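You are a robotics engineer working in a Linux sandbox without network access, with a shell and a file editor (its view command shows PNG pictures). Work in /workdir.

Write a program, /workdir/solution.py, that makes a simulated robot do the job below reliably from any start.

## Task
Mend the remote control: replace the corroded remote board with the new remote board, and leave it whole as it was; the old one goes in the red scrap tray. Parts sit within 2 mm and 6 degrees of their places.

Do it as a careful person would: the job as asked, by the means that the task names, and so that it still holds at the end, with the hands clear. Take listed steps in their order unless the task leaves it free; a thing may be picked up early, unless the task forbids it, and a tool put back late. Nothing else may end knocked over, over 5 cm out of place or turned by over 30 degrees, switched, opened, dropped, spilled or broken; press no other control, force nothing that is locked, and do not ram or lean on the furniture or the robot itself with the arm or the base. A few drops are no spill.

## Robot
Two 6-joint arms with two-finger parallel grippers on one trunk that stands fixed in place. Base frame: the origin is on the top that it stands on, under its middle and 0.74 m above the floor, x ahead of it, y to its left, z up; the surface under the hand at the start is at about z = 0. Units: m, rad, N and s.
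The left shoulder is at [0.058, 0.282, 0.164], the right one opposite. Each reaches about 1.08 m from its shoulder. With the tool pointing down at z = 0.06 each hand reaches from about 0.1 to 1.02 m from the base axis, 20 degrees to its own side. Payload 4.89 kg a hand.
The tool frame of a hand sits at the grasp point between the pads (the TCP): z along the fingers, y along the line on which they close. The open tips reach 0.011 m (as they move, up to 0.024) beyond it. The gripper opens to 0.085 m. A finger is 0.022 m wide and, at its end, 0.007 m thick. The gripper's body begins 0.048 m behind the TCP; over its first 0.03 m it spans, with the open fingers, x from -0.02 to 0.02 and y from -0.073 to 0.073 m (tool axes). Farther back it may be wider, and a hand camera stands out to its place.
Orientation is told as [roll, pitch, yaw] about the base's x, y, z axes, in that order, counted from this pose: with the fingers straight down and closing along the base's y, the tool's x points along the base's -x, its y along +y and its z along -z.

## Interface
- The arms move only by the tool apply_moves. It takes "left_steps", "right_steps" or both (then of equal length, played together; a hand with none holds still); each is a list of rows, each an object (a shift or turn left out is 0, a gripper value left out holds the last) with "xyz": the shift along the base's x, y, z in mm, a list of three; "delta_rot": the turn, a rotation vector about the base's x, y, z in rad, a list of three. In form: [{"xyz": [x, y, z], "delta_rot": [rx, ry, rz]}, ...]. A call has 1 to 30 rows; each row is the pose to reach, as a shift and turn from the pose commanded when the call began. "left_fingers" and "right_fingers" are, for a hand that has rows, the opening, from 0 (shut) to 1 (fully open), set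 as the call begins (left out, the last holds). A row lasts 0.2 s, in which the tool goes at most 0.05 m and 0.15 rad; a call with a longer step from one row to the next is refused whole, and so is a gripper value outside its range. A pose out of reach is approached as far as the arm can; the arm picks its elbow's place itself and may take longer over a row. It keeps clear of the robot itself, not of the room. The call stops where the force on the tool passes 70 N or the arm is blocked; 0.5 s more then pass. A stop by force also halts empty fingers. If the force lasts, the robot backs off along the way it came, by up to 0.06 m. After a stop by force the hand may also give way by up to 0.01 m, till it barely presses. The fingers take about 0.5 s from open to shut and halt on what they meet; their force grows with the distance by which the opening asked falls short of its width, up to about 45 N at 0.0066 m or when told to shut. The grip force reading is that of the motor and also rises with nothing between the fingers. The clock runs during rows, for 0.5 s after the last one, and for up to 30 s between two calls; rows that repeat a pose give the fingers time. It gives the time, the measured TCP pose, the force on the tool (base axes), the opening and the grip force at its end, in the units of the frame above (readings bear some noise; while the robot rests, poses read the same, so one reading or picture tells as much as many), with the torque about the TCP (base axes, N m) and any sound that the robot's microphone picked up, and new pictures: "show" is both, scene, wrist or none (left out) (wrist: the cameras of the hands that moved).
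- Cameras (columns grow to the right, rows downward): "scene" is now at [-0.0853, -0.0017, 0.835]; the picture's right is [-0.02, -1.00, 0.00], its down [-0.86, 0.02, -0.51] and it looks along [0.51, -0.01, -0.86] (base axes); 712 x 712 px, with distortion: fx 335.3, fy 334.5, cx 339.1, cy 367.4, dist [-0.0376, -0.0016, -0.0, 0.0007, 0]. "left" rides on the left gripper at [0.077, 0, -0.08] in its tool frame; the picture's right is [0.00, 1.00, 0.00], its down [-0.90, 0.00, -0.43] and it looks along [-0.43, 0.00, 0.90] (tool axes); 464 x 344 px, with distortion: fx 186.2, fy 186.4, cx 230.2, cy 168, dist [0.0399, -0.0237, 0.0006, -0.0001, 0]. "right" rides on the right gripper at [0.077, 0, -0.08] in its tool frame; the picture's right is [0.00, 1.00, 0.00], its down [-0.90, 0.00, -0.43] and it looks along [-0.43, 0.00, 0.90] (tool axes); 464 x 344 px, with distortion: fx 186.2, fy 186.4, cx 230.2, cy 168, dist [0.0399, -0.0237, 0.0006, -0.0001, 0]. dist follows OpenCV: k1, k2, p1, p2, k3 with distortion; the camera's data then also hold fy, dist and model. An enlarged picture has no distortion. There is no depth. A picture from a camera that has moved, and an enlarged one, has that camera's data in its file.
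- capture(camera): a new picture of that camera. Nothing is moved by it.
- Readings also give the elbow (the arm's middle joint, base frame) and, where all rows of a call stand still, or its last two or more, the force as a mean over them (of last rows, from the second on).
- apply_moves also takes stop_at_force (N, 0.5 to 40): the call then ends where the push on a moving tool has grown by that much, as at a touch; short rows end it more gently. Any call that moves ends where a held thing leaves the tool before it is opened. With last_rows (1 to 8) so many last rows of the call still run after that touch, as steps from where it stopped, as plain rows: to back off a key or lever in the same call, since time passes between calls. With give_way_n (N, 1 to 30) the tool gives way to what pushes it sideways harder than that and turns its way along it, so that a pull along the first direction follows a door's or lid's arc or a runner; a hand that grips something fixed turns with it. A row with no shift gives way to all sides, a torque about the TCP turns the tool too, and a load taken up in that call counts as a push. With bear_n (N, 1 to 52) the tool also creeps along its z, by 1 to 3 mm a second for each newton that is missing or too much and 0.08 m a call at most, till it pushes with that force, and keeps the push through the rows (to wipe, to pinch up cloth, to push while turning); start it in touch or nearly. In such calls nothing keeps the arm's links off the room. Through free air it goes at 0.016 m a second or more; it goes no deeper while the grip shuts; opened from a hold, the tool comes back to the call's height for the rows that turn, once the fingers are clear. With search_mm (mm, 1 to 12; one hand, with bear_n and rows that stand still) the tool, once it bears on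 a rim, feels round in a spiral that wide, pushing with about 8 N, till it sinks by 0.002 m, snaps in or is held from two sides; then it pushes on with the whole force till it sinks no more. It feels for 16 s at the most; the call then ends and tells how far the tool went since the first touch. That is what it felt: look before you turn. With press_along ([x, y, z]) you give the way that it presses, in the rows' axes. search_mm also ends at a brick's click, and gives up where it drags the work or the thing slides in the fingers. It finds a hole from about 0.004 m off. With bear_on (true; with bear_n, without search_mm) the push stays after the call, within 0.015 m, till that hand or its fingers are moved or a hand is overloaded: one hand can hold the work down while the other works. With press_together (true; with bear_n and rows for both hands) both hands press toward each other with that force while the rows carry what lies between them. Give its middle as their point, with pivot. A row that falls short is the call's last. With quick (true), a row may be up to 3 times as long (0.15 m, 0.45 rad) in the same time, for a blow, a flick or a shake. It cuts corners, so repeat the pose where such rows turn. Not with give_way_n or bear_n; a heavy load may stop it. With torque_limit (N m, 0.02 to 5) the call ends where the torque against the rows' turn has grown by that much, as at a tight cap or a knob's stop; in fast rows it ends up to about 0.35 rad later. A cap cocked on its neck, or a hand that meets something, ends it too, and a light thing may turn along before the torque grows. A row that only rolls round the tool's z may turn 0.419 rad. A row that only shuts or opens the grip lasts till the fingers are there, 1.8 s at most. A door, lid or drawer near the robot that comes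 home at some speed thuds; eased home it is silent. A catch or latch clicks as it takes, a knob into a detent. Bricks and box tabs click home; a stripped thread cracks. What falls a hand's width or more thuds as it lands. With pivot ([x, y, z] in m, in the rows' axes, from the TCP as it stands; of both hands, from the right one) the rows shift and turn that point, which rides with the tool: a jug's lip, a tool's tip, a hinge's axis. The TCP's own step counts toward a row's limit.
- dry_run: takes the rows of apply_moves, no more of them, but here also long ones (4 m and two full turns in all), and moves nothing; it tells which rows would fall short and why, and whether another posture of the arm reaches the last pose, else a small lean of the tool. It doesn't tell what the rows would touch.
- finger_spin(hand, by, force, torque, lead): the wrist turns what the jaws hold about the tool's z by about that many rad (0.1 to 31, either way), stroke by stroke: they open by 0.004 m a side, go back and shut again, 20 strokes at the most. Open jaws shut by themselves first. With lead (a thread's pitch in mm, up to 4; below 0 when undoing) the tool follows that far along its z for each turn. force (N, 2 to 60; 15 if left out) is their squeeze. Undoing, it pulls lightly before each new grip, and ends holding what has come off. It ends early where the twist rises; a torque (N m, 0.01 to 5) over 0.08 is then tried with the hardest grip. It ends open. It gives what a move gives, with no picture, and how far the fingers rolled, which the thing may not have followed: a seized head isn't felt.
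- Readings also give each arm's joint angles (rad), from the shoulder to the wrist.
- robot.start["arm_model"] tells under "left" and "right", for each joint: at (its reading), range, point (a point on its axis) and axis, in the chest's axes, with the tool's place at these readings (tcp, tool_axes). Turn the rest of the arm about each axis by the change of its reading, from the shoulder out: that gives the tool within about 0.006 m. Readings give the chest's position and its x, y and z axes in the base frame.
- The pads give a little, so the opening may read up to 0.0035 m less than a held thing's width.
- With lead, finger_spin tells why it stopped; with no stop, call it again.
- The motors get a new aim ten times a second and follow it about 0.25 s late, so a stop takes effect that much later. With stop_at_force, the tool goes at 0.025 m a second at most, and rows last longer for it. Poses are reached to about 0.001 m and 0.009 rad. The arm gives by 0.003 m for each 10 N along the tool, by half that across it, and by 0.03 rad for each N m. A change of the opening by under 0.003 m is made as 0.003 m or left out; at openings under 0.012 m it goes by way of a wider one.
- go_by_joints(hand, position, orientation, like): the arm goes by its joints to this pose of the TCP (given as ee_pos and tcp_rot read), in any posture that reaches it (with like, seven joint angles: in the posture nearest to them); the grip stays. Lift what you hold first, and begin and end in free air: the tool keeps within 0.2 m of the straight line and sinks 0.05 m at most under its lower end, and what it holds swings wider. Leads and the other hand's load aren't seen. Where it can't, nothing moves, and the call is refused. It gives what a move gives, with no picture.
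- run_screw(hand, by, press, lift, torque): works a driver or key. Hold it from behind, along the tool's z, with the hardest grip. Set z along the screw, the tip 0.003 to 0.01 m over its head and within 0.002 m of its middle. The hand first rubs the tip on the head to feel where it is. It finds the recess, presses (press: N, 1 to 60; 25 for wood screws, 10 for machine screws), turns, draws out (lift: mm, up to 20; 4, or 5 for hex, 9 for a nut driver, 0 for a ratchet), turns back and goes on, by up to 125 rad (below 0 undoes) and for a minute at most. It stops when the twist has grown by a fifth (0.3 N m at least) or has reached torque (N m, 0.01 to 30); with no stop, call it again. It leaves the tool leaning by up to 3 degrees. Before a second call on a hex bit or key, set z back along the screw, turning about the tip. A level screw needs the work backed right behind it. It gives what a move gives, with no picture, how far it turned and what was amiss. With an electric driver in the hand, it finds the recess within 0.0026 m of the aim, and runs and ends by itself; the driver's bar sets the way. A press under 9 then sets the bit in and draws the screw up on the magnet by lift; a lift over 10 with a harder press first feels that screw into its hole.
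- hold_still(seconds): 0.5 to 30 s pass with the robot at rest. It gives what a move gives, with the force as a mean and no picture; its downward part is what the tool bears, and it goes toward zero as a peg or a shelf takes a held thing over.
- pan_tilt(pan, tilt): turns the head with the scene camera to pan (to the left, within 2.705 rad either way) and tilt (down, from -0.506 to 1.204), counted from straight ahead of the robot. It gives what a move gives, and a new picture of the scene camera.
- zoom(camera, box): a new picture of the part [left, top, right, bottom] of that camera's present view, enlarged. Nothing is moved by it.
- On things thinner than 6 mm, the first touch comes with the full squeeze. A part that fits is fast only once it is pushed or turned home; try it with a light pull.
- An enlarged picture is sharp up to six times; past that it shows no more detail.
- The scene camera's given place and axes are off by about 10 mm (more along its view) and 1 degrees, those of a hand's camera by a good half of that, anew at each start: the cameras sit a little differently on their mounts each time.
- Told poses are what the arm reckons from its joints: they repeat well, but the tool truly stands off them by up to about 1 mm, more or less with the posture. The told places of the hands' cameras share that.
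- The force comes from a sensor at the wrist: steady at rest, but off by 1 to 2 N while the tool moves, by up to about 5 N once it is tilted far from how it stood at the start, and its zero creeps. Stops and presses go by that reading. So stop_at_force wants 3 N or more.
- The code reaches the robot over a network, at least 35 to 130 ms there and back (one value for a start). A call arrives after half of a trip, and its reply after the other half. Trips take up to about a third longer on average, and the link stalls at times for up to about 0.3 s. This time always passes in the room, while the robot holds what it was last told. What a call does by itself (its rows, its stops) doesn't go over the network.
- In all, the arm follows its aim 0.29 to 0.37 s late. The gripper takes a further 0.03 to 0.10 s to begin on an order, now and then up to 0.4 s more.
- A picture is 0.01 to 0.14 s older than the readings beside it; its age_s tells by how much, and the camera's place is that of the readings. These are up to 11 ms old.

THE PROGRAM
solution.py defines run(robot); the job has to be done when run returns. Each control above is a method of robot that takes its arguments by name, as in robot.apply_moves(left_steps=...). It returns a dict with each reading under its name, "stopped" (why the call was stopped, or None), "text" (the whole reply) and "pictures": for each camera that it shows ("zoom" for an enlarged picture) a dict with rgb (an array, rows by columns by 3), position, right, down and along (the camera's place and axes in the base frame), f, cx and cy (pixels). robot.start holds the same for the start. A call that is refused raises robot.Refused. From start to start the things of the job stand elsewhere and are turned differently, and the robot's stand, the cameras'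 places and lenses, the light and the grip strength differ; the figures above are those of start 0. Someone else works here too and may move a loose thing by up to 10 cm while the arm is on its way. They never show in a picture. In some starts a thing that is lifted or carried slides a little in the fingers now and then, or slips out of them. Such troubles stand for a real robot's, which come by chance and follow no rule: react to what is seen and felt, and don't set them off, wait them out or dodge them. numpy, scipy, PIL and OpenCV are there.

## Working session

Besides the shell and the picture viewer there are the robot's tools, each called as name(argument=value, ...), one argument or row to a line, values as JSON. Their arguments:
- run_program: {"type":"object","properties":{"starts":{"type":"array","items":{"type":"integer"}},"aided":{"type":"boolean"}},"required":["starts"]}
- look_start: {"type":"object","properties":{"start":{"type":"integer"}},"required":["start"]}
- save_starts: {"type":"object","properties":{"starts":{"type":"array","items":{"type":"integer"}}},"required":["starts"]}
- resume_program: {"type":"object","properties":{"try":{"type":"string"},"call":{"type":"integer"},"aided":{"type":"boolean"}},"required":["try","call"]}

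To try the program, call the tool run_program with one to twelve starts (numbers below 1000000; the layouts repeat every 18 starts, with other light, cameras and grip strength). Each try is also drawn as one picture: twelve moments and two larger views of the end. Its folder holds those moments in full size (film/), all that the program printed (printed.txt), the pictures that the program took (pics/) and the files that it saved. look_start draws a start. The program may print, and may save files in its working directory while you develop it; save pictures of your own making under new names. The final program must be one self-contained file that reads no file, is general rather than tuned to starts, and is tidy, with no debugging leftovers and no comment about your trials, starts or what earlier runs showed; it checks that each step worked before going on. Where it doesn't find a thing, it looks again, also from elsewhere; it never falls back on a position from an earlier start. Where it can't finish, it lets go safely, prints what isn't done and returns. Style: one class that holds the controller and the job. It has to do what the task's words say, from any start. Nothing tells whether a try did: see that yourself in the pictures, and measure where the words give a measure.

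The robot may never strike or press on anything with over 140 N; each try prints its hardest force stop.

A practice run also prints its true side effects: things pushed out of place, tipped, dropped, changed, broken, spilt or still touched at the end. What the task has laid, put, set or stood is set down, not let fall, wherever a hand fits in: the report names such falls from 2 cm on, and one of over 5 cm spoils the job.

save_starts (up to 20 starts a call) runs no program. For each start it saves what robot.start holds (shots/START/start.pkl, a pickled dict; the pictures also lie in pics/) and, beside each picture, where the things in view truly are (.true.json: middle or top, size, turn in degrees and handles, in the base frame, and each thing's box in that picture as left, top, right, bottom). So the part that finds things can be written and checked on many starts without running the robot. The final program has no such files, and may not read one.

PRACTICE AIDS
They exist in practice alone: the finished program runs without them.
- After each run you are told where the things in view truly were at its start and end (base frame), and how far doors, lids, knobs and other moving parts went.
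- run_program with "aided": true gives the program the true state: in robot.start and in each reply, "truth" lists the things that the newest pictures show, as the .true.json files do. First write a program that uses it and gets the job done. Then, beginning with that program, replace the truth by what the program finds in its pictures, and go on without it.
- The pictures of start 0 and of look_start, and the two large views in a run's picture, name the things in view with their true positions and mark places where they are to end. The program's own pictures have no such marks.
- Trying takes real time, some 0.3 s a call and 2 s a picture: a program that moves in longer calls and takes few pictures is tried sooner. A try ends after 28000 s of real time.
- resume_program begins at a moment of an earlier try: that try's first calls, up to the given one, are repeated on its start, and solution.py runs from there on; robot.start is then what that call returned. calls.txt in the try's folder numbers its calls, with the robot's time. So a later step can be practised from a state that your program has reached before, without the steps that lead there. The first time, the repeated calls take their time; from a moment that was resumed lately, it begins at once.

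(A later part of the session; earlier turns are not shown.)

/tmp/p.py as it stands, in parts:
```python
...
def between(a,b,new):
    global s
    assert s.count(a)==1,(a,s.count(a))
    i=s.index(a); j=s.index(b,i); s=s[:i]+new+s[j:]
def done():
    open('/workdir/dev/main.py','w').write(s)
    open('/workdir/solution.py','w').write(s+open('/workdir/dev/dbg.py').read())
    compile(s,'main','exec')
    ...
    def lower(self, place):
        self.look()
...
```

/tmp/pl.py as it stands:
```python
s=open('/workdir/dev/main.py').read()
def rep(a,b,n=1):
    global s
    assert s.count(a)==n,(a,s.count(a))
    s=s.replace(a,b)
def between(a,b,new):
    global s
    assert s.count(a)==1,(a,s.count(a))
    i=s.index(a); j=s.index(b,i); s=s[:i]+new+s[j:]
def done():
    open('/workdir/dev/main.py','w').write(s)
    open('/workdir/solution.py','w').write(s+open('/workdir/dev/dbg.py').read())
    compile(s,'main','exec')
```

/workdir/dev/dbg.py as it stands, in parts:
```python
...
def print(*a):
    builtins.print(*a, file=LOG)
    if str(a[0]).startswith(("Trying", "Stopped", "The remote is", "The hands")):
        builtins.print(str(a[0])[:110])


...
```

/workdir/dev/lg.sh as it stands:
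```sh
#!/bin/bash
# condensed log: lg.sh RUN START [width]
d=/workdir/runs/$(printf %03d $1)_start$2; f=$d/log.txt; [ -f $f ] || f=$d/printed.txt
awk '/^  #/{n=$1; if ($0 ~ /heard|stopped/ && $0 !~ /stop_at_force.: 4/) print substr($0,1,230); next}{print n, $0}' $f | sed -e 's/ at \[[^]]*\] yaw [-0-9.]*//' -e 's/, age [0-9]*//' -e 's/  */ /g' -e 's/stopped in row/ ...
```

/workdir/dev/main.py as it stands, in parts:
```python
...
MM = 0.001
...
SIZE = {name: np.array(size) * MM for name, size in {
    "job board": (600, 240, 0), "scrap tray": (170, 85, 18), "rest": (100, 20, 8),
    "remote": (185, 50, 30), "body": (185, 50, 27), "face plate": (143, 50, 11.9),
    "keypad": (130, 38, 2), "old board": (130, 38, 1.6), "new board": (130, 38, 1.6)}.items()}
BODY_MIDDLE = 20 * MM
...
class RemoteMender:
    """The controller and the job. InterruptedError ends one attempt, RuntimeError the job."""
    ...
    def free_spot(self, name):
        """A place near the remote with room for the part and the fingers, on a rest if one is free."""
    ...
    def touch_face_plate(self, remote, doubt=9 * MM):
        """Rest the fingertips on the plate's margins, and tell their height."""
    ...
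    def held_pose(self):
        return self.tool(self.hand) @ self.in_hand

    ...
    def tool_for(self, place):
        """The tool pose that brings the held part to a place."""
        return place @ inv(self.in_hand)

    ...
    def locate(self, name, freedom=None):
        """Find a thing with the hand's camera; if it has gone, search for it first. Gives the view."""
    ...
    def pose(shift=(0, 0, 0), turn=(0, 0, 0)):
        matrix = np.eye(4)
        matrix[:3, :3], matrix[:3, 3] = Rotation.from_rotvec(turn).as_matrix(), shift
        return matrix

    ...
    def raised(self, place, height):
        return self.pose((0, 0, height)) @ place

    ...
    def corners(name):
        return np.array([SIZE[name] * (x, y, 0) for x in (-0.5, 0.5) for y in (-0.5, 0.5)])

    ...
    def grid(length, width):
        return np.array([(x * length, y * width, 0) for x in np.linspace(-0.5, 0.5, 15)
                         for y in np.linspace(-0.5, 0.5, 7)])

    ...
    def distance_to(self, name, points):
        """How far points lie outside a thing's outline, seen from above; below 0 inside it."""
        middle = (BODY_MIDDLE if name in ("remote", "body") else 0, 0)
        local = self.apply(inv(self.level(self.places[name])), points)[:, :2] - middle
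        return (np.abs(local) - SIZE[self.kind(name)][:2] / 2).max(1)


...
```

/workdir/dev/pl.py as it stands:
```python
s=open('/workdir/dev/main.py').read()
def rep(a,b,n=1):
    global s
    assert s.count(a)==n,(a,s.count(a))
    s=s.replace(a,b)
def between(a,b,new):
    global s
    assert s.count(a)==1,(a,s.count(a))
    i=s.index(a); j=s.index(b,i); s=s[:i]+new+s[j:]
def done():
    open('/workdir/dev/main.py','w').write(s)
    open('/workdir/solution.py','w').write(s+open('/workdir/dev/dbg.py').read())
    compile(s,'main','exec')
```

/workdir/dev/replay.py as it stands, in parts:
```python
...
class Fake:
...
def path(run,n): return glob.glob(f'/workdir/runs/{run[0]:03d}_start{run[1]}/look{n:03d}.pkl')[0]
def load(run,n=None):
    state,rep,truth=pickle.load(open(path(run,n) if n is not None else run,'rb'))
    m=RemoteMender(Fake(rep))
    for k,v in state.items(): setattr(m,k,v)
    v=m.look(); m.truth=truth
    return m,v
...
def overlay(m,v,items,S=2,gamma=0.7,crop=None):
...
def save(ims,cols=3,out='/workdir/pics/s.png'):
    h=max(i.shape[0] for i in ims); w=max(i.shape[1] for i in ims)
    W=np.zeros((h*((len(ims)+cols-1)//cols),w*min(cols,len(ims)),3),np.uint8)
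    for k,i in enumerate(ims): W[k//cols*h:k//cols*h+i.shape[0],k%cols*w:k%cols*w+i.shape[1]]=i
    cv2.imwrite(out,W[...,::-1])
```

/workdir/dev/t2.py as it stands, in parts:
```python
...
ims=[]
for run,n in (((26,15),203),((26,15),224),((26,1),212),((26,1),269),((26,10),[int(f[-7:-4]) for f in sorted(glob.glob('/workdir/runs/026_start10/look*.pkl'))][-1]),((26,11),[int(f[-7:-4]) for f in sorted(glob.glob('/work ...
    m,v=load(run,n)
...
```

View /workdir/runs/048_start12/film.png

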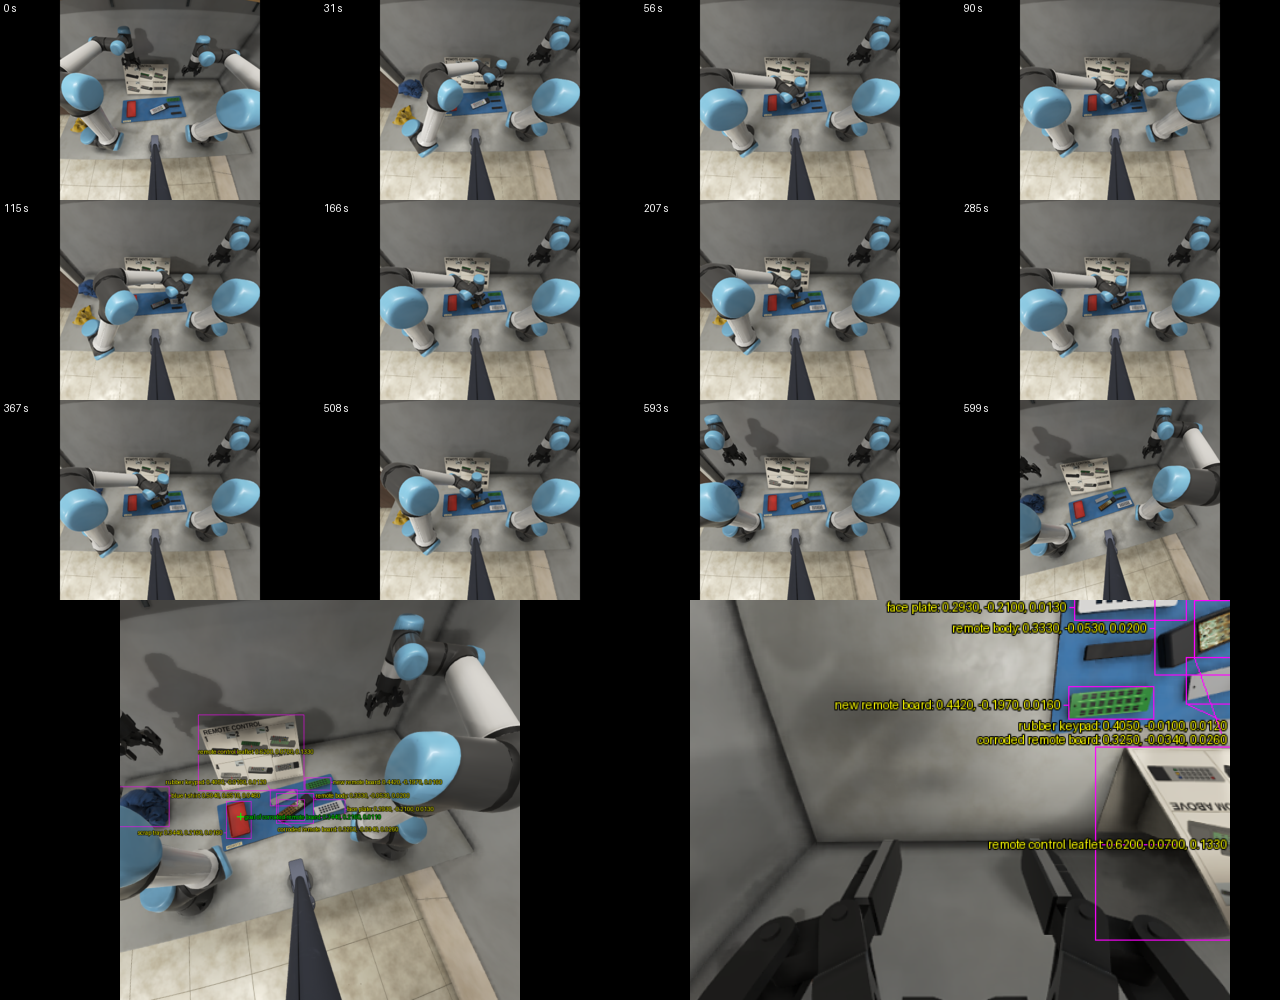

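```bash
cd /workdir; ls runs/044_start2; head -c 2500 runs/044_start2/printed.txt; echo; head -c 1500 runs/044_start2/solution.py
```

```text
calls.txt
film
film.png
out.txt
pics
printed.txt
solution.py

import numpy as np
def run(robot):
    p=np.array(robot.start["left_ee_pos"])
    f=open("out.txt","w")
    for (x,y,yaw) in [(0.24,0.28,0.05),(0.252,0.28,0.05),(0.262,0.28,0.05),(0.272,0.28,0.05),(0.282,0.28,0.05),(0.252,0.28,0.6),(0.252,0.28,-1.5),(0.23,-0.215,-1.56),(0.23,-0.18,-1.56),(0.2,-0.2,-1.56),(0.26,-0.25,-1.56),(0.16,0.0,-1.56),(0.16,0.15,-1.56),(0.16,0.15,-0.8),(0.2,0.2,-1.56),(0.16,-0.1,-1.56)]:
        rows=[{"xyz":((np.array([x,y,z])-p)*1000).tolist(),"delta_rot":[0,0,yaw]} for z in np.arange(0.12,0.01,-0.005)]
        r=robot.dry_run(left_steps=rows)
        print(x,y,yaw,list(r.keys()) if x==0.24 else '',r["text"][:260],file=f)
```

```bash
cd /workdir; cat dev/replay.py; ls runs/048_start28/ | head -40 | tr '\n' ' '; dev/lg.sh 48 28 | grep NOHOLD
```

```text
import sys,pickle,glob,copy; sys.path.insert(0,'/workdir/dev')
from main import *
np.set_printoptions(suppress=True, linewidth=200)
TN = {"remote": "remote body", "body": "remote body", "face plate": "face plate", "keypad": "rubber keypad",
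      "old board": "corroded remote board", "new board": "new remote board", "scrap tray": "scrap tray", "job board": "job board"}
class Fake:
    def __init__(s,rep): s.start=rep
    def apply_moves(s,**k): return s.start
def path(run,n): return glob.glob(f'/workdir/runs/{run[0]:03d}_start{run[1]}/look{n:03d}.pkl')[0]
def load(run,n=None):
    state,rep,truth=pickle.load(open(path(run,n) if n is not None else run,'rb'))
    m=RemoteMender(Fake(rep))
    for k,v in state.items(): setattr(m,k,v)
    v=m.look(); m.truth=truth
    return m,v
def err(m,name,place):
    t=m.truth.get(TN.get(name,''))
    if not t: return np.round(place[:3,3]*1000,1)
    c=m.apply(place,(BODY_MIDDLE if name in('remote','body') else 0,0,0))
    return np.round(np.r_[(c[:2]-t['centre'][:2])*1000,(c[2]-t['foot_top_z'][0])*1000,(np.degrees(np.arctan2(place[1,0],place[0,0]))-t['yaw']+45)%90-45],1)
def overlay(m,v,items,S=2,gamma=0.7,crop=None):
    im=cv2.resize(np.clip(255*(v.image/255)**gamma,0,255).astype(np.uint8),None,fx=S,fy=S,interpolation=cv2.INTER_CUBIC)
    for name,place in items:
        sh=m.shapes[m.kind(name)]
        f=m.match(sh,place,v,2); px=m.project(v,m.apply(place,m.silhouette(sh,place,v)))
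        for p,se,cl in zip(px,f.seen,f.close):
            cv2.circle(im,tuple(np.round((p+0.5)*S-0.5).astype(int)),1,(0,255,0) if cl else (255,0,0) if se else (255,255,0),-1)
    if crop: im=im[crop[1]*S:crop[3]*S,crop[0]*S:crop[2]*S]
    return im
def save(ims,cols=3,out='/workdir/pics/s.png'):
    h=max(i.shape[0] for i in ims); w=max(i.shape[1] for i in ims)
    W=np.zeros((h*((len(ims)+cols-1)//cols),w*min(cols,len(ims)),3),np.uint8)
    for k,i in enumerate(ims): W[k//cols*h:k//cols*h+i.shape[0],k%cols*w:k%cols*w+i.shape[1]]=i
    cv2.imwrite(out,W[...,::-1])
calls.txt film film.png log.txt look011.pkl look013.pkl look015.pkl look017.pkl look019.pkl look021.pkl look024.pkl look031.pkl look033.pkl look035.pkl look038.pkl look043.pkl look059.pkl look060.pkl look062.pkl look065.pkl look074.pkl look078.pkl look083.pkl look088.pkl look090.pkl look097.pkl look102.pkl look112.pkl look114.pkl look117.pkl look128.pkl look132.pkl look136.pkl look141.pkl look151.pkl look153.pkl look156.pkl look167.pkl look171.pkl look176.pkl #62 NOHOLD [-0.2 0. 24.7 11.2 -6.8 3.2] face plate tilt 0.4 | ERR xy [0.7 1.2] z 0.4 yaw -0.5 (tilt 1)
#114 NOHOLD [22.2 0.2 22.7 2.9 18.9 0.6] keypad tilt 0.1 | ERR xy [ 0.2 -0.5] z 0.9 yaw 0.3 (tilt 0)
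#209 NOHOLD [22.2 0.2 22.4 4.3 15.2 1. ] keypad tilt 0.3 | ERR xy [ 0.4 -1.2] z -0.1 yaw 0.4 (tilt 0)
#292 NOHOLD [21.3 0.2 22.9 -2.7 6.6 0.7] keypad tilt 0.3 | ERR xy [ 0.6 -1. ] z 1.3 yaw 0.4 (tilt 1)
```

```bash
cd /workdir; cut -c1-330 runs/044_start2/out.txt | head -24; cat > /tmp/a.py <<'EOF'
import sys; sys.path.insert(0,'/workdir/dev')
from replay import *
ims=[]
for n in (62,90,102,114,117,153):
    m,v=load((48,28),n)
    if m.held: ims.append(overlay(m,v,[(m.held,m.held_pose())],S=1))
    else: ims.append(overlay(m,v,[("keypad",m.places["keypad"])],S=1))
save(ims)
EOF
python /tmp/a.py
```

```text
0.24 0.28 0.05 ['stopped', 'text', 'left hand would fall short', 'pictures'] left hand would fall short: row 13, 14, 15, 16, 17, 18, 19, 20, 21, 22 (row 13: the arm would meet the robot's body; short by 0.008 m and 0.0 rad; no clear posture reaches the last pose from here; it does with the tool turned by [-0.017, 0.262, 0.0] rad
0.252 0.28 0.05  left hand would fall short: row 18, 19, 20, 21, 22 (row 18: the arm would meet the robot's body; short by 0.005 m and 0.0 rad; no clear posture reaches the last pose from here; it does with the tool turned by [-0.192, 0.175, 0.0] rad about the base axes)
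0.262 0.28 0.05  left hand would fall short: row 20, 21, 22 (row 20: the arm would meet the robot's body; short by 0.007 m and 0.0 rad; no clear posture reaches the last pose from here; it does with the tool turned by [-0.192, 0.175, 0.0] rad about the base axes)
0.272 0.28 0.05  left hand would fall short: row 22 (row 22: the arm would meet the robot's body; short by 0.006 m and 0.0 rad; no clear posture reaches the last pose from here; it does with the tool turned by [-0.192, 0.175, 0.0] rad about the base axes)
0.282 0.28 0.05  every row is in reach
0.252 0.28 0.6  left hand would fall short: row 18, 19, 20, 21, 22 (row 18: the arm would meet the robot's body; short by 0.006 m and 0.0 rad; no clear posture reaches the last pose from here; it does with the tool turned by [-0.14, 0.209, 0.0] rad about the base axes)
0.252 0.28 -1.5  left hand would fall short: row 18, 19, 20, 21, 22 (row 18: the arm would meet the robot's body; short by 0.005 m and 0.0 rad; no clear posture reaches the last pose from here; it does with the tool turned by [-0.017, 0.262, 0.0] rad about the base axes)
0.23 -0.215 -1.56  every row is in reach
0.23 -0.18 -1.56  every row is in reach
0.2 -0.2 -1.56  every row is in reach
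0.26 -0.25 -1.56  every row is in reach
0.16 0.0 -1.56  every row is in reach
0.16 0.15 -1.56  every row is in reach
0.16 0.15 -0.8  every row is in reach
0.2 0.2 -1.56  every row is in reach
0.16 -0.1 -1.56  every row is in reach
```

View /workdir/pics/s.png

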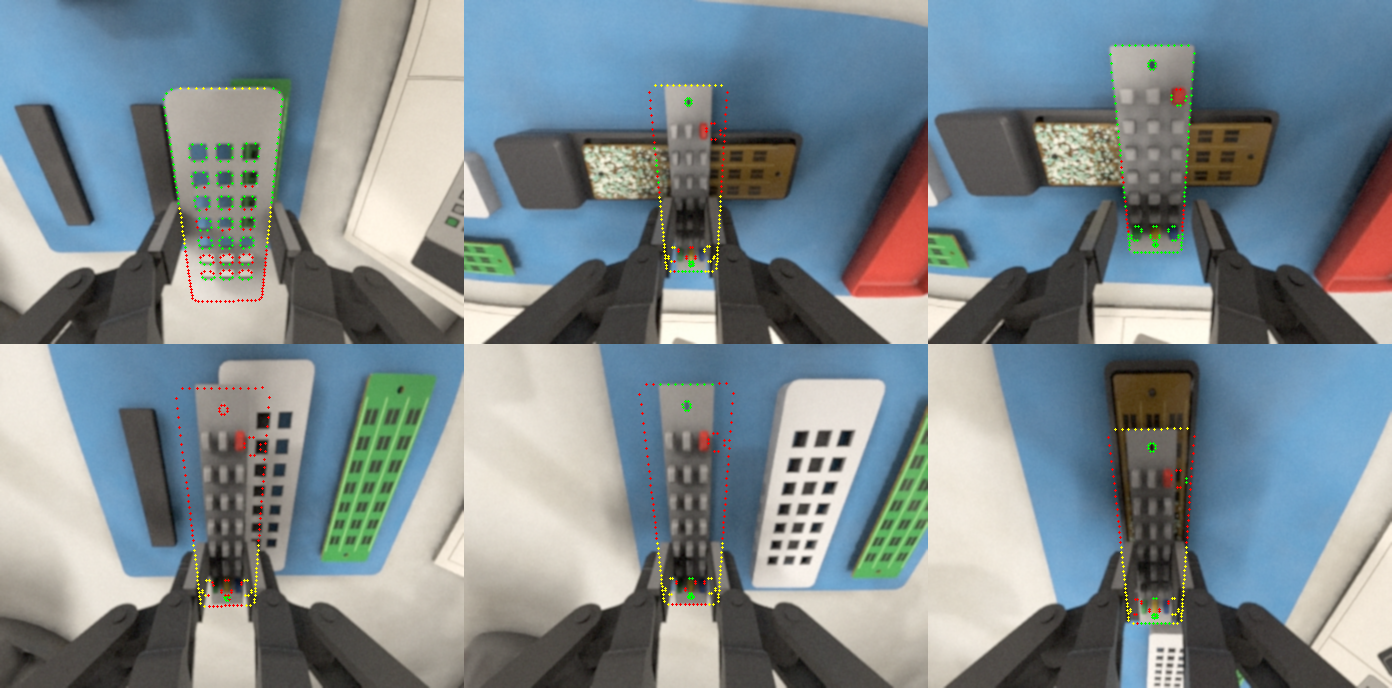

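```bash
cd /workdir; cat dev/pl.py - > /tmp/p.py <<'EOF'
between("    def free_spot(self","    def touch_face_plate(",'''    def free_spot(self, name):
        """A place in reach for the held part. The best rest is spared for the keypad, which needs one most."""
        spots = self.ranked_spots(name, None if name == "keypad" else self.ranked_spots("keypad", None)[0][1])
        place, rest = next((spot for spot in spots[:40] if self.in_reach(spot[0])), spots[0])
        if rest:
            on_rest = inv(self.places[rest]) @ place
            self.locate(rest)
            place = self.places[rest] @ on_rest
        return place

    def ranked_spots(self, name, spared):
        """Places for a part, each with its rest if it has one; roomy ones near the remote come first."""
        board, body = self.places["job board"], self.places["body"]
        height = 0 if name == "face plate" else SIZE["rest"][2]
        spots = [(self.places[key] @ self.pose((x * MM, 0, height)), key) for key in self.places
                 if self.kind(key) == "rest" and key != spared for x in (0, -8, 8, -14, 14, -20)]
        spots += [(board @ self.pose((x, y, 0)), None)
                  for x in np.arange(-0.22, 0.221, 0.02) for y in np.arange(-0.09, 0.091, 0.015)]
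        outline = self.grid(*SIZE[name][:2])
        needed = np.vstack([outline, self.grid(0.06, SIZE[name][1] + 0.03)])

        def cost(spot):
            place, rest = spot
            room = min(self.distance_to(other, self.apply(place, needed)).min() - 12 * MM * (other == spared)
                       for other in set(self.places) - {"job board", name, rest})
            margin = -self.distance_to("job board", self.apply(place, outline)).max()
            tight = max(0, 12 * MM - room) + max(0, 6 * MM - margin)
            shift = norm((place - self.places[rest])[:2, 3]) if rest else 0.14
            return 100 * tight + 5 * shift + norm((place - body)[:2, 3])

        return sorted(spots, key=cost)

    def in_reach(self, place):
        """Whether the held part can be brought to a place, and a little lower."""
        step = self.tool_for(self.raised(place, -8 * MM))
        shift, turn = self.way(self.aims[self.hand], step)
        rows = [{"xyz": (shift / MM).tolist(), "delta_rot": turn.tolist()}]
        return "fall short" not in self.robot.dry_run(**{f"{self.hand}_steps": rows})["text"]

''')
rep('''        shift = goal[:3, 3] - start[:3, 3]
        turn = Rotation.from_matrix(goal[:3, :3] @ start[:3, :3].T).as_rotvec()
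''','''        shift, turn = self.way(start, goal)
''')
rep('''    @staticmethod
    def apply(place''','''    @staticmethod
    def way(start, goal):
        """The shift and the turn from one pose to another, in the base's axes."""
        return (goal - start)[:3, 3], Rotation.from_matrix(goal[:3, :3] @ start[:3, :3].T).as_rotvec()

    @staticmethod
    def apply(place''')
rep("        step = self.tool_for(self.raised(place, -8 * MM))\n        shift, turn = self.way(self.aims[self.hand], step)\n","        shift, turn = self.way(self.aims[self.hand], self.tool_for(self.raised(place, -8 * MM)))\n")
done()
EOF
python /tmp/p.py; cat > /tmp/a.py <<'EOF'
import sys; sys.path.insert(0,'/workdir/dev')
from replay import *
import time
seen=set(); ims=[]
for d in sorted(glob.glob('/workdir/runs/04[38]_start*')+glob.glob('/workdir/runs/038_start*'))[::-1]:
    st=int(d.split('start')[1])
    if st%18 in seen: continue
    for f in sorted(glob.glob(d+'/look*.pkl')):
        state,rep,truth=pickle.load(open(f,'rb'))
        if state['held']=='face plate' and 'rest 1' in state['places']: break
    else: continue
    seen.add(st%18)
    m=RemoteMender(Fake(rep))
    for k,v in state.items(): setattr(m,k,v)
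    t=time.time()
    sp=m.ranked_spots("keypad",None)[0][1]
    p,r=m.ranked_spots("face plate",sp)[0]; t=time.time()-t
    m.places["face plate"]=p
    k,kr=m.ranked_spots("keypad",None)[0]
    m.places["keypad"]=k
    print(st,st%18,sp,'plate',r,np.round(p[:2,3],3),'keypad',kr,np.round(k[:2,3],3),round(t,1))
    im=np.full((170,330,3),255,np.uint8)
    m.places["cross"]=m.places["body"]@m.pose((0,0,0),(0,0,np.pi/2))@m.pose((.012,0,0))
    for n,pl in m.places.items():
        kind="keypad" if n=="cross" else m.kind(n)
        c=m.corners(kind)[[0,1,3,2]]+((BODY_MIDDLE,0,0) if n=="body" else 0)
        w=m.apply(pl,c); px=np.c_[165-(w[:,1]-0.03)*500,85-(w[:,0]-m.places["job board"][0,3])*500].astype(np.int32)
        cv2.polylines(im,[px],True,{"face plate":(255,0,255),"keypad":(255,128,0),"cross":(255,200,150),"scrap tray":(255,0,0),"new board":(0,160,0)}.get(n,(0,0,0)),1)
    cv2.putText(im,str(st),(3,15),0,0.5,(0,0,0)); ims.append(im)
save(ims,4)
EOF
python /tmp/a.py
```

```text
43 7 rest 1 plate rest 2 [ 0.214 -0.137] keypad rest 1 [ 0.289 -0.139] 0.2
37 1 rest 1 plate rest 2 [ 0.238 -0.185] keypad rest 1 [ 0.312 -0.196] 0.2
34 16 rest 2 plate rest 1 [ 0.196 -0.141] keypad rest 2 [ 0.271 -0.143] 0.2
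31 13 rest 2 plate rest 1 [ 0.167 -0.144] keypad rest 2 [ 0.242 -0.146] 0.2
29 11 rest 1 plate rest 2 [ 0.275 -0.227] keypad rest 1 [ 0.349 -0.221] 0.2
28 10 rest 2 plate rest 1 [ 0.277 -0.192] keypad rest 2 [ 0.353 -0.193] 0.2
20 2 rest 2 plate rest 1 [ 0.188 -0.142] keypad rest 2 [ 0.263 -0.138] 0.2
12 12 rest 1 plate None [ 0.41  -0.009] keypad rest 1 [ 0.291 -0.209] 0.2
42 6 rest 1 plate rest 2 [ 0.257 -0.197] keypad rest 1 [ 0.332 -0.198] 0.2
41 5 rest 2 plate rest 1 [ 0.236 -0.139] keypad rest 2 [ 0.311 -0.137] 0.2
40 4 rest 2 plate rest 1 [ 0.23  -0.099] keypad rest 2 [ 0.304 -0.081] 0.2
39 3 rest 2 plate rest 1 [ 0.279 -0.232] keypad rest 2 [ 0.354 -0.215] 0.2
36 0 rest 2 plate rest 1 [ 0.211 -0.12 ] keypad rest 2 [ 0.286 -0.108] 0.2
35 17 rest 2 plate rest 1 [ 0.287 -0.209] keypad rest 2 [ 0.362 -0.199] 0.2
33 15 rest 1 plate rest 2 [ 0.254 -0.184] keypad rest 1 [ 0.329 -0.19 ] 0.2
32 14 rest 1 plate rest 2 [ 0.3   -0.181] keypad rest 1 [ 0.374 -0.16 ] 0.2
27 9 rest 1 plate rest 2 [ 0.277 -0.214] keypad rest 1 [ 0.352 -0.213] 0.2
26 8 rest 2 plate rest 1 [ 0.321 -0.202] keypad rest 2 [ 0.246 -0.196] 0.2
```

View /workdir/pics/s.png

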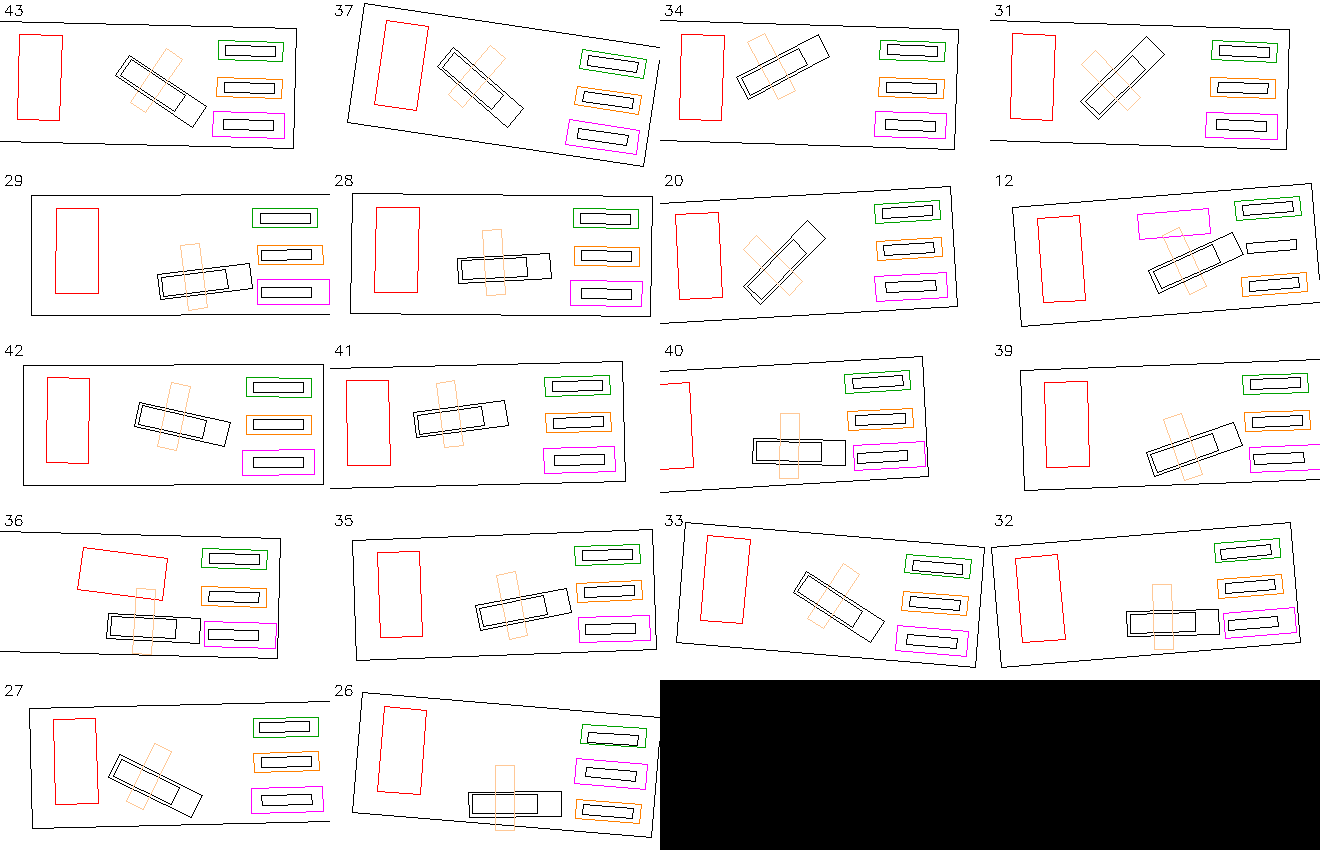

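run_program(
  starts=[36,12,26,31,20,29,32,22,39,33,27,35],
  aided=true,
)

```text
start 36: the program ran to its end; ended at 490 s after 303 calls; force stops 0; side effects: none; picture: runs/049_start36/film.png
truly, at the start (base frame, m): remote body middle [0.224, 0.053, 0.02], turned -93.0 degrees; new remote board middle [0.362, -0.109, 0.016], turned -91.0 degrees; rubber keypad middle [0.225, 0.073, 0.032], turned -93.0 degrees; face plate middle [0.225, 0.073, 0.026], turned -93.0 degrees; red scrap tray top [0.335, 0.116, 0.011], turned -8.0 degrees; remote control leaflet middle [0.573, 0.038, 0.133], turned -91.0 degrees; blue t-shirt middle [0.454, 0.701, 0.046], its own corners (two of the hem, then the upper outer ends) [[0.411, 0.603, 0.002], [0.43, 0.635, 0.001], [0.494, 0.605, 0.03], [0.479, 0.605, 0.004]], the middle of its top edge [0.475, 0.76, 0.079], 13% lying open
truly, at the end (base frame, m): remote body middle [0.224, 0.052, 0.02], turned -93.0 degrees; new remote board middle [0.225, 0.072, 0.026], turned -93.0 degrees; rubber keypad middle [0.225, 0.072, 0.032], turned -93.0 degrees; face plate middle [0.225, 0.072, 0.026], turned -93.0 degrees; corroded remote board middle [0.335, 0.115, 0.012], turned -98.0 degrees; red scrap tray top [0.335, 0.116, 0.011], turned -8.0 degrees; blue t-shirt middle [0.454, 0.701, 0.046], its own corners (two of the hem, then the upper outer ends) [[0.411, 0.603, 0.002], [0.43, 0.635, 0.001], [0.494, 0.605, 0.03], [0.479, 0.605, 0.004]], the middle of its top edge [0.475, 0.76, 0.079], 13% lying open
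The remote is mended, and the old board is in the scrap tray.

start 12: the program ran to its end; ended at 458 s after 278 calls; force stops 0; side effects: none; picture: runs/049_start12/film.png
truly, at the start (base frame, m): remote body middle [0.335, -0.053, 0.02], turned -66.0 degrees; new remote board middle [0.442, -0.197, 0.016], turned -85.0 degrees; rubber keypad middle [0.326, -0.035, 0.032], turned -66.0 degrees; face plate middle [0.326, -0.035, 0.026], turned -66.0 degrees; red scrap tray top [0.344, 0.216, 0.011], turned 95.0 degrees; remote control leaflet middle [0.62, 0.07, 0.133], turned -91.0 degrees; scrap tray middle [0.344, 0.216, 0.016], turned -85.0 degrees; job board middle [0.35, 0.006, 0.008], turned -85.0 degrees
truly, at the end (base frame, m): remote body middle [0.334, -0.053, 0.02], turned -66.0 degrees; new remote board middle [0.326, -0.034, 0.026], turned -66.0 degrees; rubber keypad middle [0.326, -0.034, 0.032], turned -66.0 degrees; face plate middle [0.326, -0.034, 0.026], turned -66.0 degrees; corroded remote board middle [0.344, 0.215, 0.012], turned 5.0 degrees; red scrap tray top [0.344, 0.216, 0.011], turned 95.0 degrees; blue t-shirt middle [0.504, 0.651, 0.046], its own corners (two of the hem, then the upper outer ends) [[0.461, 0.553, 0.002], [0.48, 0.585, 0.001], [0.544, 0.555, 0.03], [0.529, 0.555, 0.004]], the middle of its top edge [0.525, 0.71, 0.079], 13% lying open; scrap tray middle [0.344, 0.216, 0.016], turned -85.0 degrees; remote control leaflet middle [0.62, 0.07, 0.133], turned -91.0 degrees
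The remote is mended, and the old board is in the scrap tray.

start 26: the program ran to its end; ended at 468 s after 281 calls; force stops 0; side effects: none; picture: runs/049_start26/film.png
truly, at the start (base frame, m): remote body middle [0.259, -0.012, 0.02], turned -90.0 degrees; new remote board middle [0.396, -0.209, 0.016], turned -94.0 degrees; rubber keypad middle [0.259, 0.008, 0.032], turned -90.0 degrees; face plate middle [0.259, 0.008, 0.026], turned -90.0 degrees; red scrap tray top [0.36, 0.214, 0.011], turned 86.0 degrees; remote control leaflet middle [0.625, -0.076, 0.133], turned -90.0 degrees; scrap tray middle [0.36, 0.214, 0.016], turned -94.0 degrees; job board middle [0.336, 0.006, 0.008], turned -94.0 degrees
truly, at the end (base frame, m): remote body middle [0.26, -0.013, 0.02], turned -90.0 degrees; new remote board middle [0.261, 0.007, 0.026], turned -90.0 degrees; rubber keypad middle [0.261, 0.007, 0.032], turned -90.0 degrees; face plate middle [0.26, 0.007, 0.026], turned -89.0 degrees; corroded remote board middle [0.361, 0.215, 0.012], turned -3.0 degrees; red scrap tray top [0.36, 0.214, 0.011], turned 86.0 degrees; blue t-shirt middle [0.504, 0.651, 0.046], its own corners (two of the hem, then the upper outer ends) [[0.461, 0.553, 0.002], [0.48, 0.585, 0.001], [0.544, 0.555, 0.03], [0.529, 0.555, 0.004]], the middle of its top edge [0.525, 0.71, 0.079], 13% lying open; scrap tray middle [0.36, 0.214, 0.016], turned -94.0 degrees
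The remote is mended, and the old board is in the scrap tray.

start 31: the program ran to its end; ended at 449 s after 279 calls; force stops 0; side effects: none; picture: runs/049_start31/film.png
truly, at the start (base frame, m): remote body middle [0.264, 0.095, 0.02], turned -46.0 degrees; new remote board middle [0.317, -0.149, 0.016], turned -92.0 degrees; rubber keypad middle [0.25, 0.109, 0.032], turned -46.0 degrees; face plate middle [0.25, 0.109, 0.026], turned -46.0 degrees; red scrap tray top [0.265, 0.273, 0.011], turned 88.0 degrees; remote control leaflet middle [0.506, 0.125, 0.133], turned -91.0 degrees; scrap tray middle [0.265, 0.273, 0.016], turned -92.0 degrees; blue t-shirt middle [0.404, 0.701, 0.046], its own corners (two of the hem, then the upper outer ends) [[0.361, 0.603, 0.002], [0.38, 0.635, 0.001], [0.444, 0.605, 0.03], [0.429, 0.605, 0.004]], the middle of its top edge [0.425, 0.76, 0.079], 13% lying open
truly, at the end (base frame, m): remote body middle [0.263, 0.095, 0.02], turned -45.0 degrees; new remote board middle [0.249, 0.109, 0.026], turned -45.0 degrees; rubber keypad middle [0.249, 0.109, 0.032], turned -45.0 degrees; face plate middle [0.249, 0.109, 0.026], turned -45.0 degrees; corroded remote board middle [0.266, 0.273, 0.012], turned -2.0 degrees; red scrap tray top [0.265, 0.273, 0.011], turned 88.0 degrees; remote control leaflet middle [0.506, 0.125, 0.133], turned -91.0 degrees; scrap tray middle [0.265, 0.273, 0.016], turned -92.0 degrees
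The remote is mended, and the old board is in the scrap tray.

start 20: the program ran to its end; ended at 500 s after 287 calls; force stops 0; side effects: none; picture: runs/049_start20/film.png
truly, at the start (base frame, m): remote body middle [0.237, 0.111, 0.02], turned -45.0 degrees; new remote board middle [0.338, -0.135, 0.016], turned -87.0 degrees; rubber keypad middle [0.223, 0.126, 0.032], turned -45.0 degrees; face plate middle [0.223, 0.126, 0.026], turned -45.0 degrees; red scrap tray top [0.252, 0.281, 0.011], turned 93.0 degrees; remote control leaflet middle [0.516, 0.052, 0.133], turned -88.0 degrees; blue t-shirt middle [0.404, 0.701, 0.046], its own corners (two of the hem, then the upper outer ends) [[0.361, 0.603, 0.002], [0.38, 0.635, 0.001], [0.444, 0.605, 0.03], [0.429, 0.605, 0.004]], the middle of its top edge [0.425, 0.76, 0.079], 13% lying open; job board middle [0.253, 0.071, 0.008], turned -87.0 degrees; scrap tray middle [0.252, 0.281, 0.016], turned -87.0 degrees
truly, at the end (base frame, m): remote body middle [0.236, 0.111, 0.02], turned -45.0 degrees; new remote board middle [0.222, 0.125, 0.026], turned -46.0 degrees; rubber keypad middle [0.223, 0.125, 0.032], turned -45.0 degrees; face plate middle [0.222, 0.125, 0.026], turned -45.0 degrees; corroded remote board middle [0.261, 0.281, 0.012], turned 3.0 degrees; red scrap tray top [0.252, 0.281, 0.011], turned 93.0 degrees; blue t-shirt middle [0.404, 0.701, 0.046], its own corners (two of the hem, then the upper outer ends) [[0.361, 0.603, 0.002], [0.38, 0.635, 0.001], [0.444, 0.605, 0.03], [0.429, 0.605, 0.004]], the middle of its top edge [0.425, 0.76, 0.079], 13% lying open; scrap tray middle [0.252, 0.281, 0.016], turned -87.0 degrees
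The remote is mended, and the old board is in the scrap tray.

start 29: the program ran to its end; ended at 509 s after 313 calls; force stops 0; side effects: none; picture: runs/049_start29/film.png
truly, at the start (base frame, m): remote body middle [0.296, -0.051, 0.02], turned -83.0 degrees; new remote board middle [0.422, -0.211, 0.016], turned -90.0 degrees; rubber keypad middle [0.294, -0.031, 0.032], turned -83.0 degrees; face plate middle [0.294, -0.031, 0.026], turned -83.0 degrees; red scrap tray top [0.356, 0.208, 0.011], turned 90.0 degrees; remote control leaflet middle [0.61, -0.07, 0.133], turned -88.0 degrees; scrap tray middle [0.356, 0.208, 0.016], turned -90.0 degrees; job board middle [0.347, -0.002, 0.008], turned -90.0 degrees
truly, at the end (base frame, m): remote body middle [0.297, -0.051, 0.02], turned -83.0 degrees; new remote board middle [0.295, -0.032, 0.026], turned -82.0 degrees; rubber keypad middle [0.295, -0.032, 0.032], turned -83.0 degrees; face plate middle [0.295, -0.031, 0.026], turned -83.0 degrees; corroded remote board middle [0.364, 0.207, 0.012], turned 1.0 degrees; red scrap tray top [0.356, 0.208, 0.011], turned 90.0 degrees; blue t-shirt middle [0.503, 0.652, 0.046], its own corners (two of the hem, then the upper outer ends) [[0.461, 0.553, 0.002], [0.479, 0.585, 0.001], [0.543, 0.555, 0.03], [0.529, 0.555, 0.004]], the middle of its top edge [0.525, 0.71, 0.079], 13% lying open; scrap tray middle [0.356, 0.208, 0.016], turned -90.0 degrees
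Trying again to put the old board in the scrap tray: the old board slipped out of the fingers.
The remote is mended, and the old board is in the scrap tray.

start 32: the program ran to its end; ended at 484 s after 283 calls; force stops 0; side effects: none; picture: runs/049_start32/film.png
truly, at the start (base frame, m): remote body middle [0.299, -0.008, 0.02], turned -88.0 degrees; new remote board middle [0.444, -0.156, 0.016], turned -86.0 degrees; rubber keypad middle [0.298, 0.012, 0.032], turned -88.0 degrees; face plate middle [0.298, 0.012, 0.026], turned -88.0 degrees; red scrap tray top [0.347, 0.258, 0.011], turned 94.0 degrees; remote control leaflet middle [0.617, 0.072, 0.133], turned -89.0 degrees; scrap tray middle [0.347, 0.258, 0.016], turned -86.0 degrees; job board middle [0.353, 0.048, 0.008], turned -86.0 degrees
truly, at the end (base frame, m): remote body middle [0.302, -0.007, 0.02], turned -89.0 degrees; new remote board middle [0.301, 0.012, 0.026], turned -89.0 degrees; rubber keypad middle [0.301, 0.012, 0.032], turned -89.0 degrees; face plate middle [0.301, 0.013, 0.026], turned -88.0 degrees; corroded remote board middle [0.348, 0.257, 0.012], turned 4.0 degrees; red scrap tray top [0.348, 0.258, 0.011], turned 94.0 degrees; scrap tray middle [0.348, 0.258, 0.016], turned -86.0 degrees; blue t-shirt middle [0.504, 0.701, 0.046], its own corners (two of the hem, then the upper outer ends) [[0.461, 0.603, 0.002], [0.48, 0.635, 0.001], [0.544, 0.605, 0.03], [0.529, 0.605, 0.004]], the middle of its top edge [0.525, 0.76, 0.079], 13% lying open; remote control leaflet middle [0.617, 0.072, 0.133], turned -89.0 degrees
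The remote is mended, and the old board is in the scrap tray.

start 22: the program ran to its end; ended at 318 s after 185 calls; force stops 0; side effects: none; picture: runs/049_start22/film.png
truly, at the start (base frame, m): remote body middle [0.238, 0.082, 0.02], turned -91.0 degrees; new remote board middle [0.378, -0.075, 0.016], turned -87.0 degrees; rubber keypad middle [0.238, 0.102, 0.032], turned -91.0 degrees; face plate middle [0.238, 0.102, 0.026], turned -91.0 degrees; red scrap tray top [0.291, 0.341, 0.011], turned 93.0 degrees; remote control leaflet middle [0.573, 0.079, 0.133], turned -91.0 degrees; job board middle [0.292, 0.13, 0.008], turned -87.0 degrees; scrap tray middle [0.291, 0.341, 0.016], turned -87.0 degrees; blue t-shirt middle [0.454, 0.751, 0.046], its own corners (two of the hem, then the upper outer ends) [[0.411, 0.653, 0.002], [0.43, 0.685, 0.001], [0.494, 0.655, 0.03], [0.479, 0.655, 0.004]], the middle of its top edge [0.475, 0.81, 0.079], 13% lying open
truly, at the end (base frame, m): remote body middle [0.236, 0.082, 0.02], turned -89.0 degrees; new remote board middle [0.378, -0.075, 0.016], turned -87.0 degrees; rubber keypad middle [0.303, -0.08, 0.02], turned -87.0 degrees; face plate middle [0.229, -0.098, 0.013], turned -87.0 degrees; corroded remote board middle [0.297, 0.13, 0.008], turned -86.0 degrees; red scrap tray top [0.291, 0.341, 0.011], turned 93.0 degrees; scrap tray middle [0.291, 0.341, 0.016], turned -87.0 degrees; remote control leaflet middle [0.573, 0.079, 0.133], turned -91.0 degrees; blue t-shirt middle [0.454, 0.751, 0.046], its own corners (two of the hem, then the upper outer ends) [[0.411, 0.653, 0.002], [0.43, 0.685, 0.001], [0.494, 0.655, 0.03], [0.479, 0.655, 0.004]], the middle of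 its top edge [0.475, 0.81, 0.079], 13% lying open
Stopped: cannot find the scrap tray.

start 39: the program ran to its end; ended at 462 s after 283 calls; force stops 0; side effects: none; picture: runs/049_start39/film.png
truly, at the start (base frame, m): remote body middle [0.297, -0.049, 0.02], turned -70.0 degrees; new remote board middle [0.428, -0.211, 0.016], turned -88.0 degrees; rubber keypad middle [0.29, -0.03, 0.032], turned -70.0 degrees; face plate middle [0.29, -0.03, 0.026], turned -70.0 degrees; red scrap tray top [0.345, 0.205, 0.011], turned 92.0 degrees; remote control leaflet middle [0.608, 0.041, 0.133], turned -91.0 degrees; scrap tray middle [0.345, 0.205, 0.016], turned -88.0 degrees; job board middle [0.344, -0.005, 0.008], turned -88.0 degrees
truly, at the end (base frame, m): remote body middle [0.297, -0.048, 0.02], turned -71.0 degrees; new remote board middle [0.291, -0.029, 0.026], turned -71.0 degrees; rubber keypad middle [0.291, -0.029, 0.032], turned -70.0 degrees; face plate middle [0.291, -0.029, 0.026], turned -70.0 degrees; corroded remote board middle [0.361, 0.204, 0.012], turned 1.0 degrees; red scrap tray top [0.345, 0.205, 0.011], turned 92.0 degrees; blue t-shirt middle [0.504, 0.651, 0.046], its own corners (two of the hem, then the upper outer ends) [[0.461, 0.553, 0.002], [0.48, 0.585, 0.001], [0.544, 0.555, 0.03], [0.529, 0.555, 0.004]], the middle of its top edge [0.525, 0.71, 0.079], 13% lying open; scrap tray middle [0.345, 0.205, 0.016], turned -88.0 degrees
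The remote is mended, and the old board is in the scrap tray.

start 33: the program ran to its end; ended at 459 s after 290 calls; force stops 0; side effects: none; picture: runs/049_start33/film.png
truly, at the start (base frame, m): remote body middle [0.324, 0.004, 0.02], turned -123.0 degrees; new remote board middle [0.405, -0.195, 0.016], turned -95.0 degrees; rubber keypad middle [0.334, 0.02, 0.032], turned -123.0 degrees; face plate middle [0.334, 0.02, 0.026], turned -123.0 degrees; red scrap tray top [0.376, 0.229, 0.011], turned 85.0 degrees; remote control leaflet middle [0.617, 0.009, 0.133], turned -93.0 degrees; scrap tray middle [0.376, 0.229, 0.016], turned -95.0 degrees; job board middle [0.348, 0.02, 0.008], turned -95.0 degrees
truly, at the end (base frame, m): remote body middle [0.324, 0.003, 0.02], turned -123.0 degrees; new remote board middle [0.335, 0.019, 0.026], turned -123.0 degrees; rubber keypad middle [0.334, 0.019, 0.032], turned -123.0 degrees; face plate middle [0.335, 0.02, 0.026], turned -123.0 degrees; corroded remote board middle [0.377, 0.229, 0.012], turned -5.0 degrees; red scrap tray top [0.376, 0.229, 0.011], turned 85.0 degrees; blue t-shirt middle [0.504, 0.651, 0.046], its own corners (two of the hem, then the upper outer ends) [[0.461, 0.553, 0.002], [0.48, 0.585, 0.001], [0.544, 0.555, 0.03], [0.529, 0.555, 0.004]], the middle of its top edge [0.525, 0.71, 0.079], 13% lying open; scrap tray middle [0.376, 0.229, 0.016], turned -95.0 degrees
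The remote is mended, and the old board is in the scrap tray.

start 27: the program ran to its end; ended at 661 s after 370 calls; force stops 0; side effects: none; picture: runs/049_start27/film.png
truly, at the start (base frame, m): remote body middle [0.305, 0.049, 0.02], turned -116.0 degrees; new remote board middle [0.423, -0.212, 0.016], turned -90.0 degrees; rubber keypad middle [0.314, 0.067, 0.032], turned -116.0 degrees; face plate middle [0.314, 0.067, 0.026], turned -116.0 degrees; red scrap tray top [0.356, 0.208, 0.011], turned 90.0 degrees; remote control leaflet middle [0.619, 0.057, 0.133], turned -89.0 degrees; job board middle [0.347, -0.002, 0.008], turned -90.0 degrees; blue t-shirt middle [0.504, 0.651, 0.046], its own corners (two of the hem, then the upper outer ends) [[0.461, 0.553, 0.002], [0.48, 0.585, 0.001], [0.544, 0.555, 0.03], [0.529, 0.555, 0.004]], the middle of its top edge [0.525, 0.71, 0.079], 13% lying open
truly, at the end (base frame, m): remote body middle [0.305, 0.049, 0.02], turned -116.0 degrees; new remote board middle [0.423, -0.212, 0.016], turned -90.0 degrees; rubber keypad middle [0.349, -0.212, 0.02], turned -90.0 degrees; face plate middle [0.273, -0.214, 0.013], turned -90.0 degrees; corroded remote board middle [0.376, 0.07, 0.008], turned -116.0 degrees; red scrap tray top [0.356, 0.208, 0.011], turned 90.0 degrees; blue t-shirt middle [0.504, 0.651, 0.046], its own corners (two of the hem, then the upper outer ends) [[0.461, 0.553, 0.002], [0.48, 0.585, 0.001], [0.544, 0.555, 0.03], [0.529, 0.555, 0.004]], the middle of its top edge [0.525, 0.71, 0.079], 13% lying open; scrap tray middle [0.356, 0.208, 0.016], turned -90.0 degrees
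Trying again to put the old board in the scrap tray: the old board slipped out of the fingers.
Trying again to put the old board in the scrap tray: the old board had to be drawn clear first.
Trying again to put the old board in the scrap tray: the old board had to be drawn clear first.
Trying again to put the old board in the scrap tray: the old board had to be drawn clear first.
Trying again to put the old board in the scrap tray: the old board had to be drawn clear first.
Trying again to put the old board in the scrap tray: the old board had to be drawn clear first.
Trying again to put the old board in the scrap tray: the old board had to be drawn clear first.
Trying again to put the old board in the scrap tray: the old board had to be drawn clear first.
Trying again to put the old board in the scrap tray: the old board had to be drawn clear first.
Trying again to put the old board in the scrap tray: the old board had to be drawn clear first.
Trying again to put the old board in the scrap tray: the old board had to be drawn clear first.
Trying again to put the old board in the scrap tray: the old board had to be drawn clear first.
Trying again to put the old board in the scrap tray: the old board had to be drawn clear first.
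Trying again to put the old board in the scrap tray: the fingers did not close on the old board.
Stopped: could not put the old board in the scrap tray.

start 35: the program ran to its end; ended at 481 s after 301 calls; force stops 0; side effects: none; picture: runs/049_start35/film.png
truly, at the start (base frame, m): remote body middle [0.329, -0.027, 0.02], turned -79.0 degrees; new remote board middle [0.437, -0.195, 0.016], turned -88.0 degrees; rubber keypad middle [0.325, -0.008, 0.032], turned -79.0 degrees; face plate middle [0.325, -0.008, 0.026], turned -79.0 degrees; red scrap tray top [0.356, 0.222, 0.011], turned 92.0 degrees; remote control leaflet middle [0.603, 0.001, 0.133], turned -89.0 degrees; scrap tray middle [0.356, 0.222, 0.016], turned -88.0 degrees; job board middle [0.354, 0.012, 0.008], turned -88.0 degrees
truly, at the end (base frame, m): remote body middle [0.328, -0.028, 0.02], turned -79.0 degrees; new remote board middle [0.324, -0.008, 0.026], turned -79.0 degrees; rubber keypad middle [0.324, -0.008, 0.032], turned -79.0 degrees; face plate middle [0.324, -0.008, 0.026], turned -79.0 degrees; corroded remote board middle [0.365, 0.222, 0.012], turned 2.0 degrees; red scrap tray top [0.356, 0.222, 0.011], turned 92.0 degrees; blue t-shirt middle [0.504, 0.651, 0.046], its own corners (two of the hem, then the upper outer ends) [[0.461, 0.553, 0.002], [0.48, 0.585, 0.001], [0.544, 0.555, 0.03], [0.529, 0.555, 0.004]], the middle of its top edge [0.525, 0.71, 0.079], 13% lying open; scrap tray middle [0.356, 0.222, 0.016], turned -88.0 degrees
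The remote is mended, and the old board is in the scrap tray.
```

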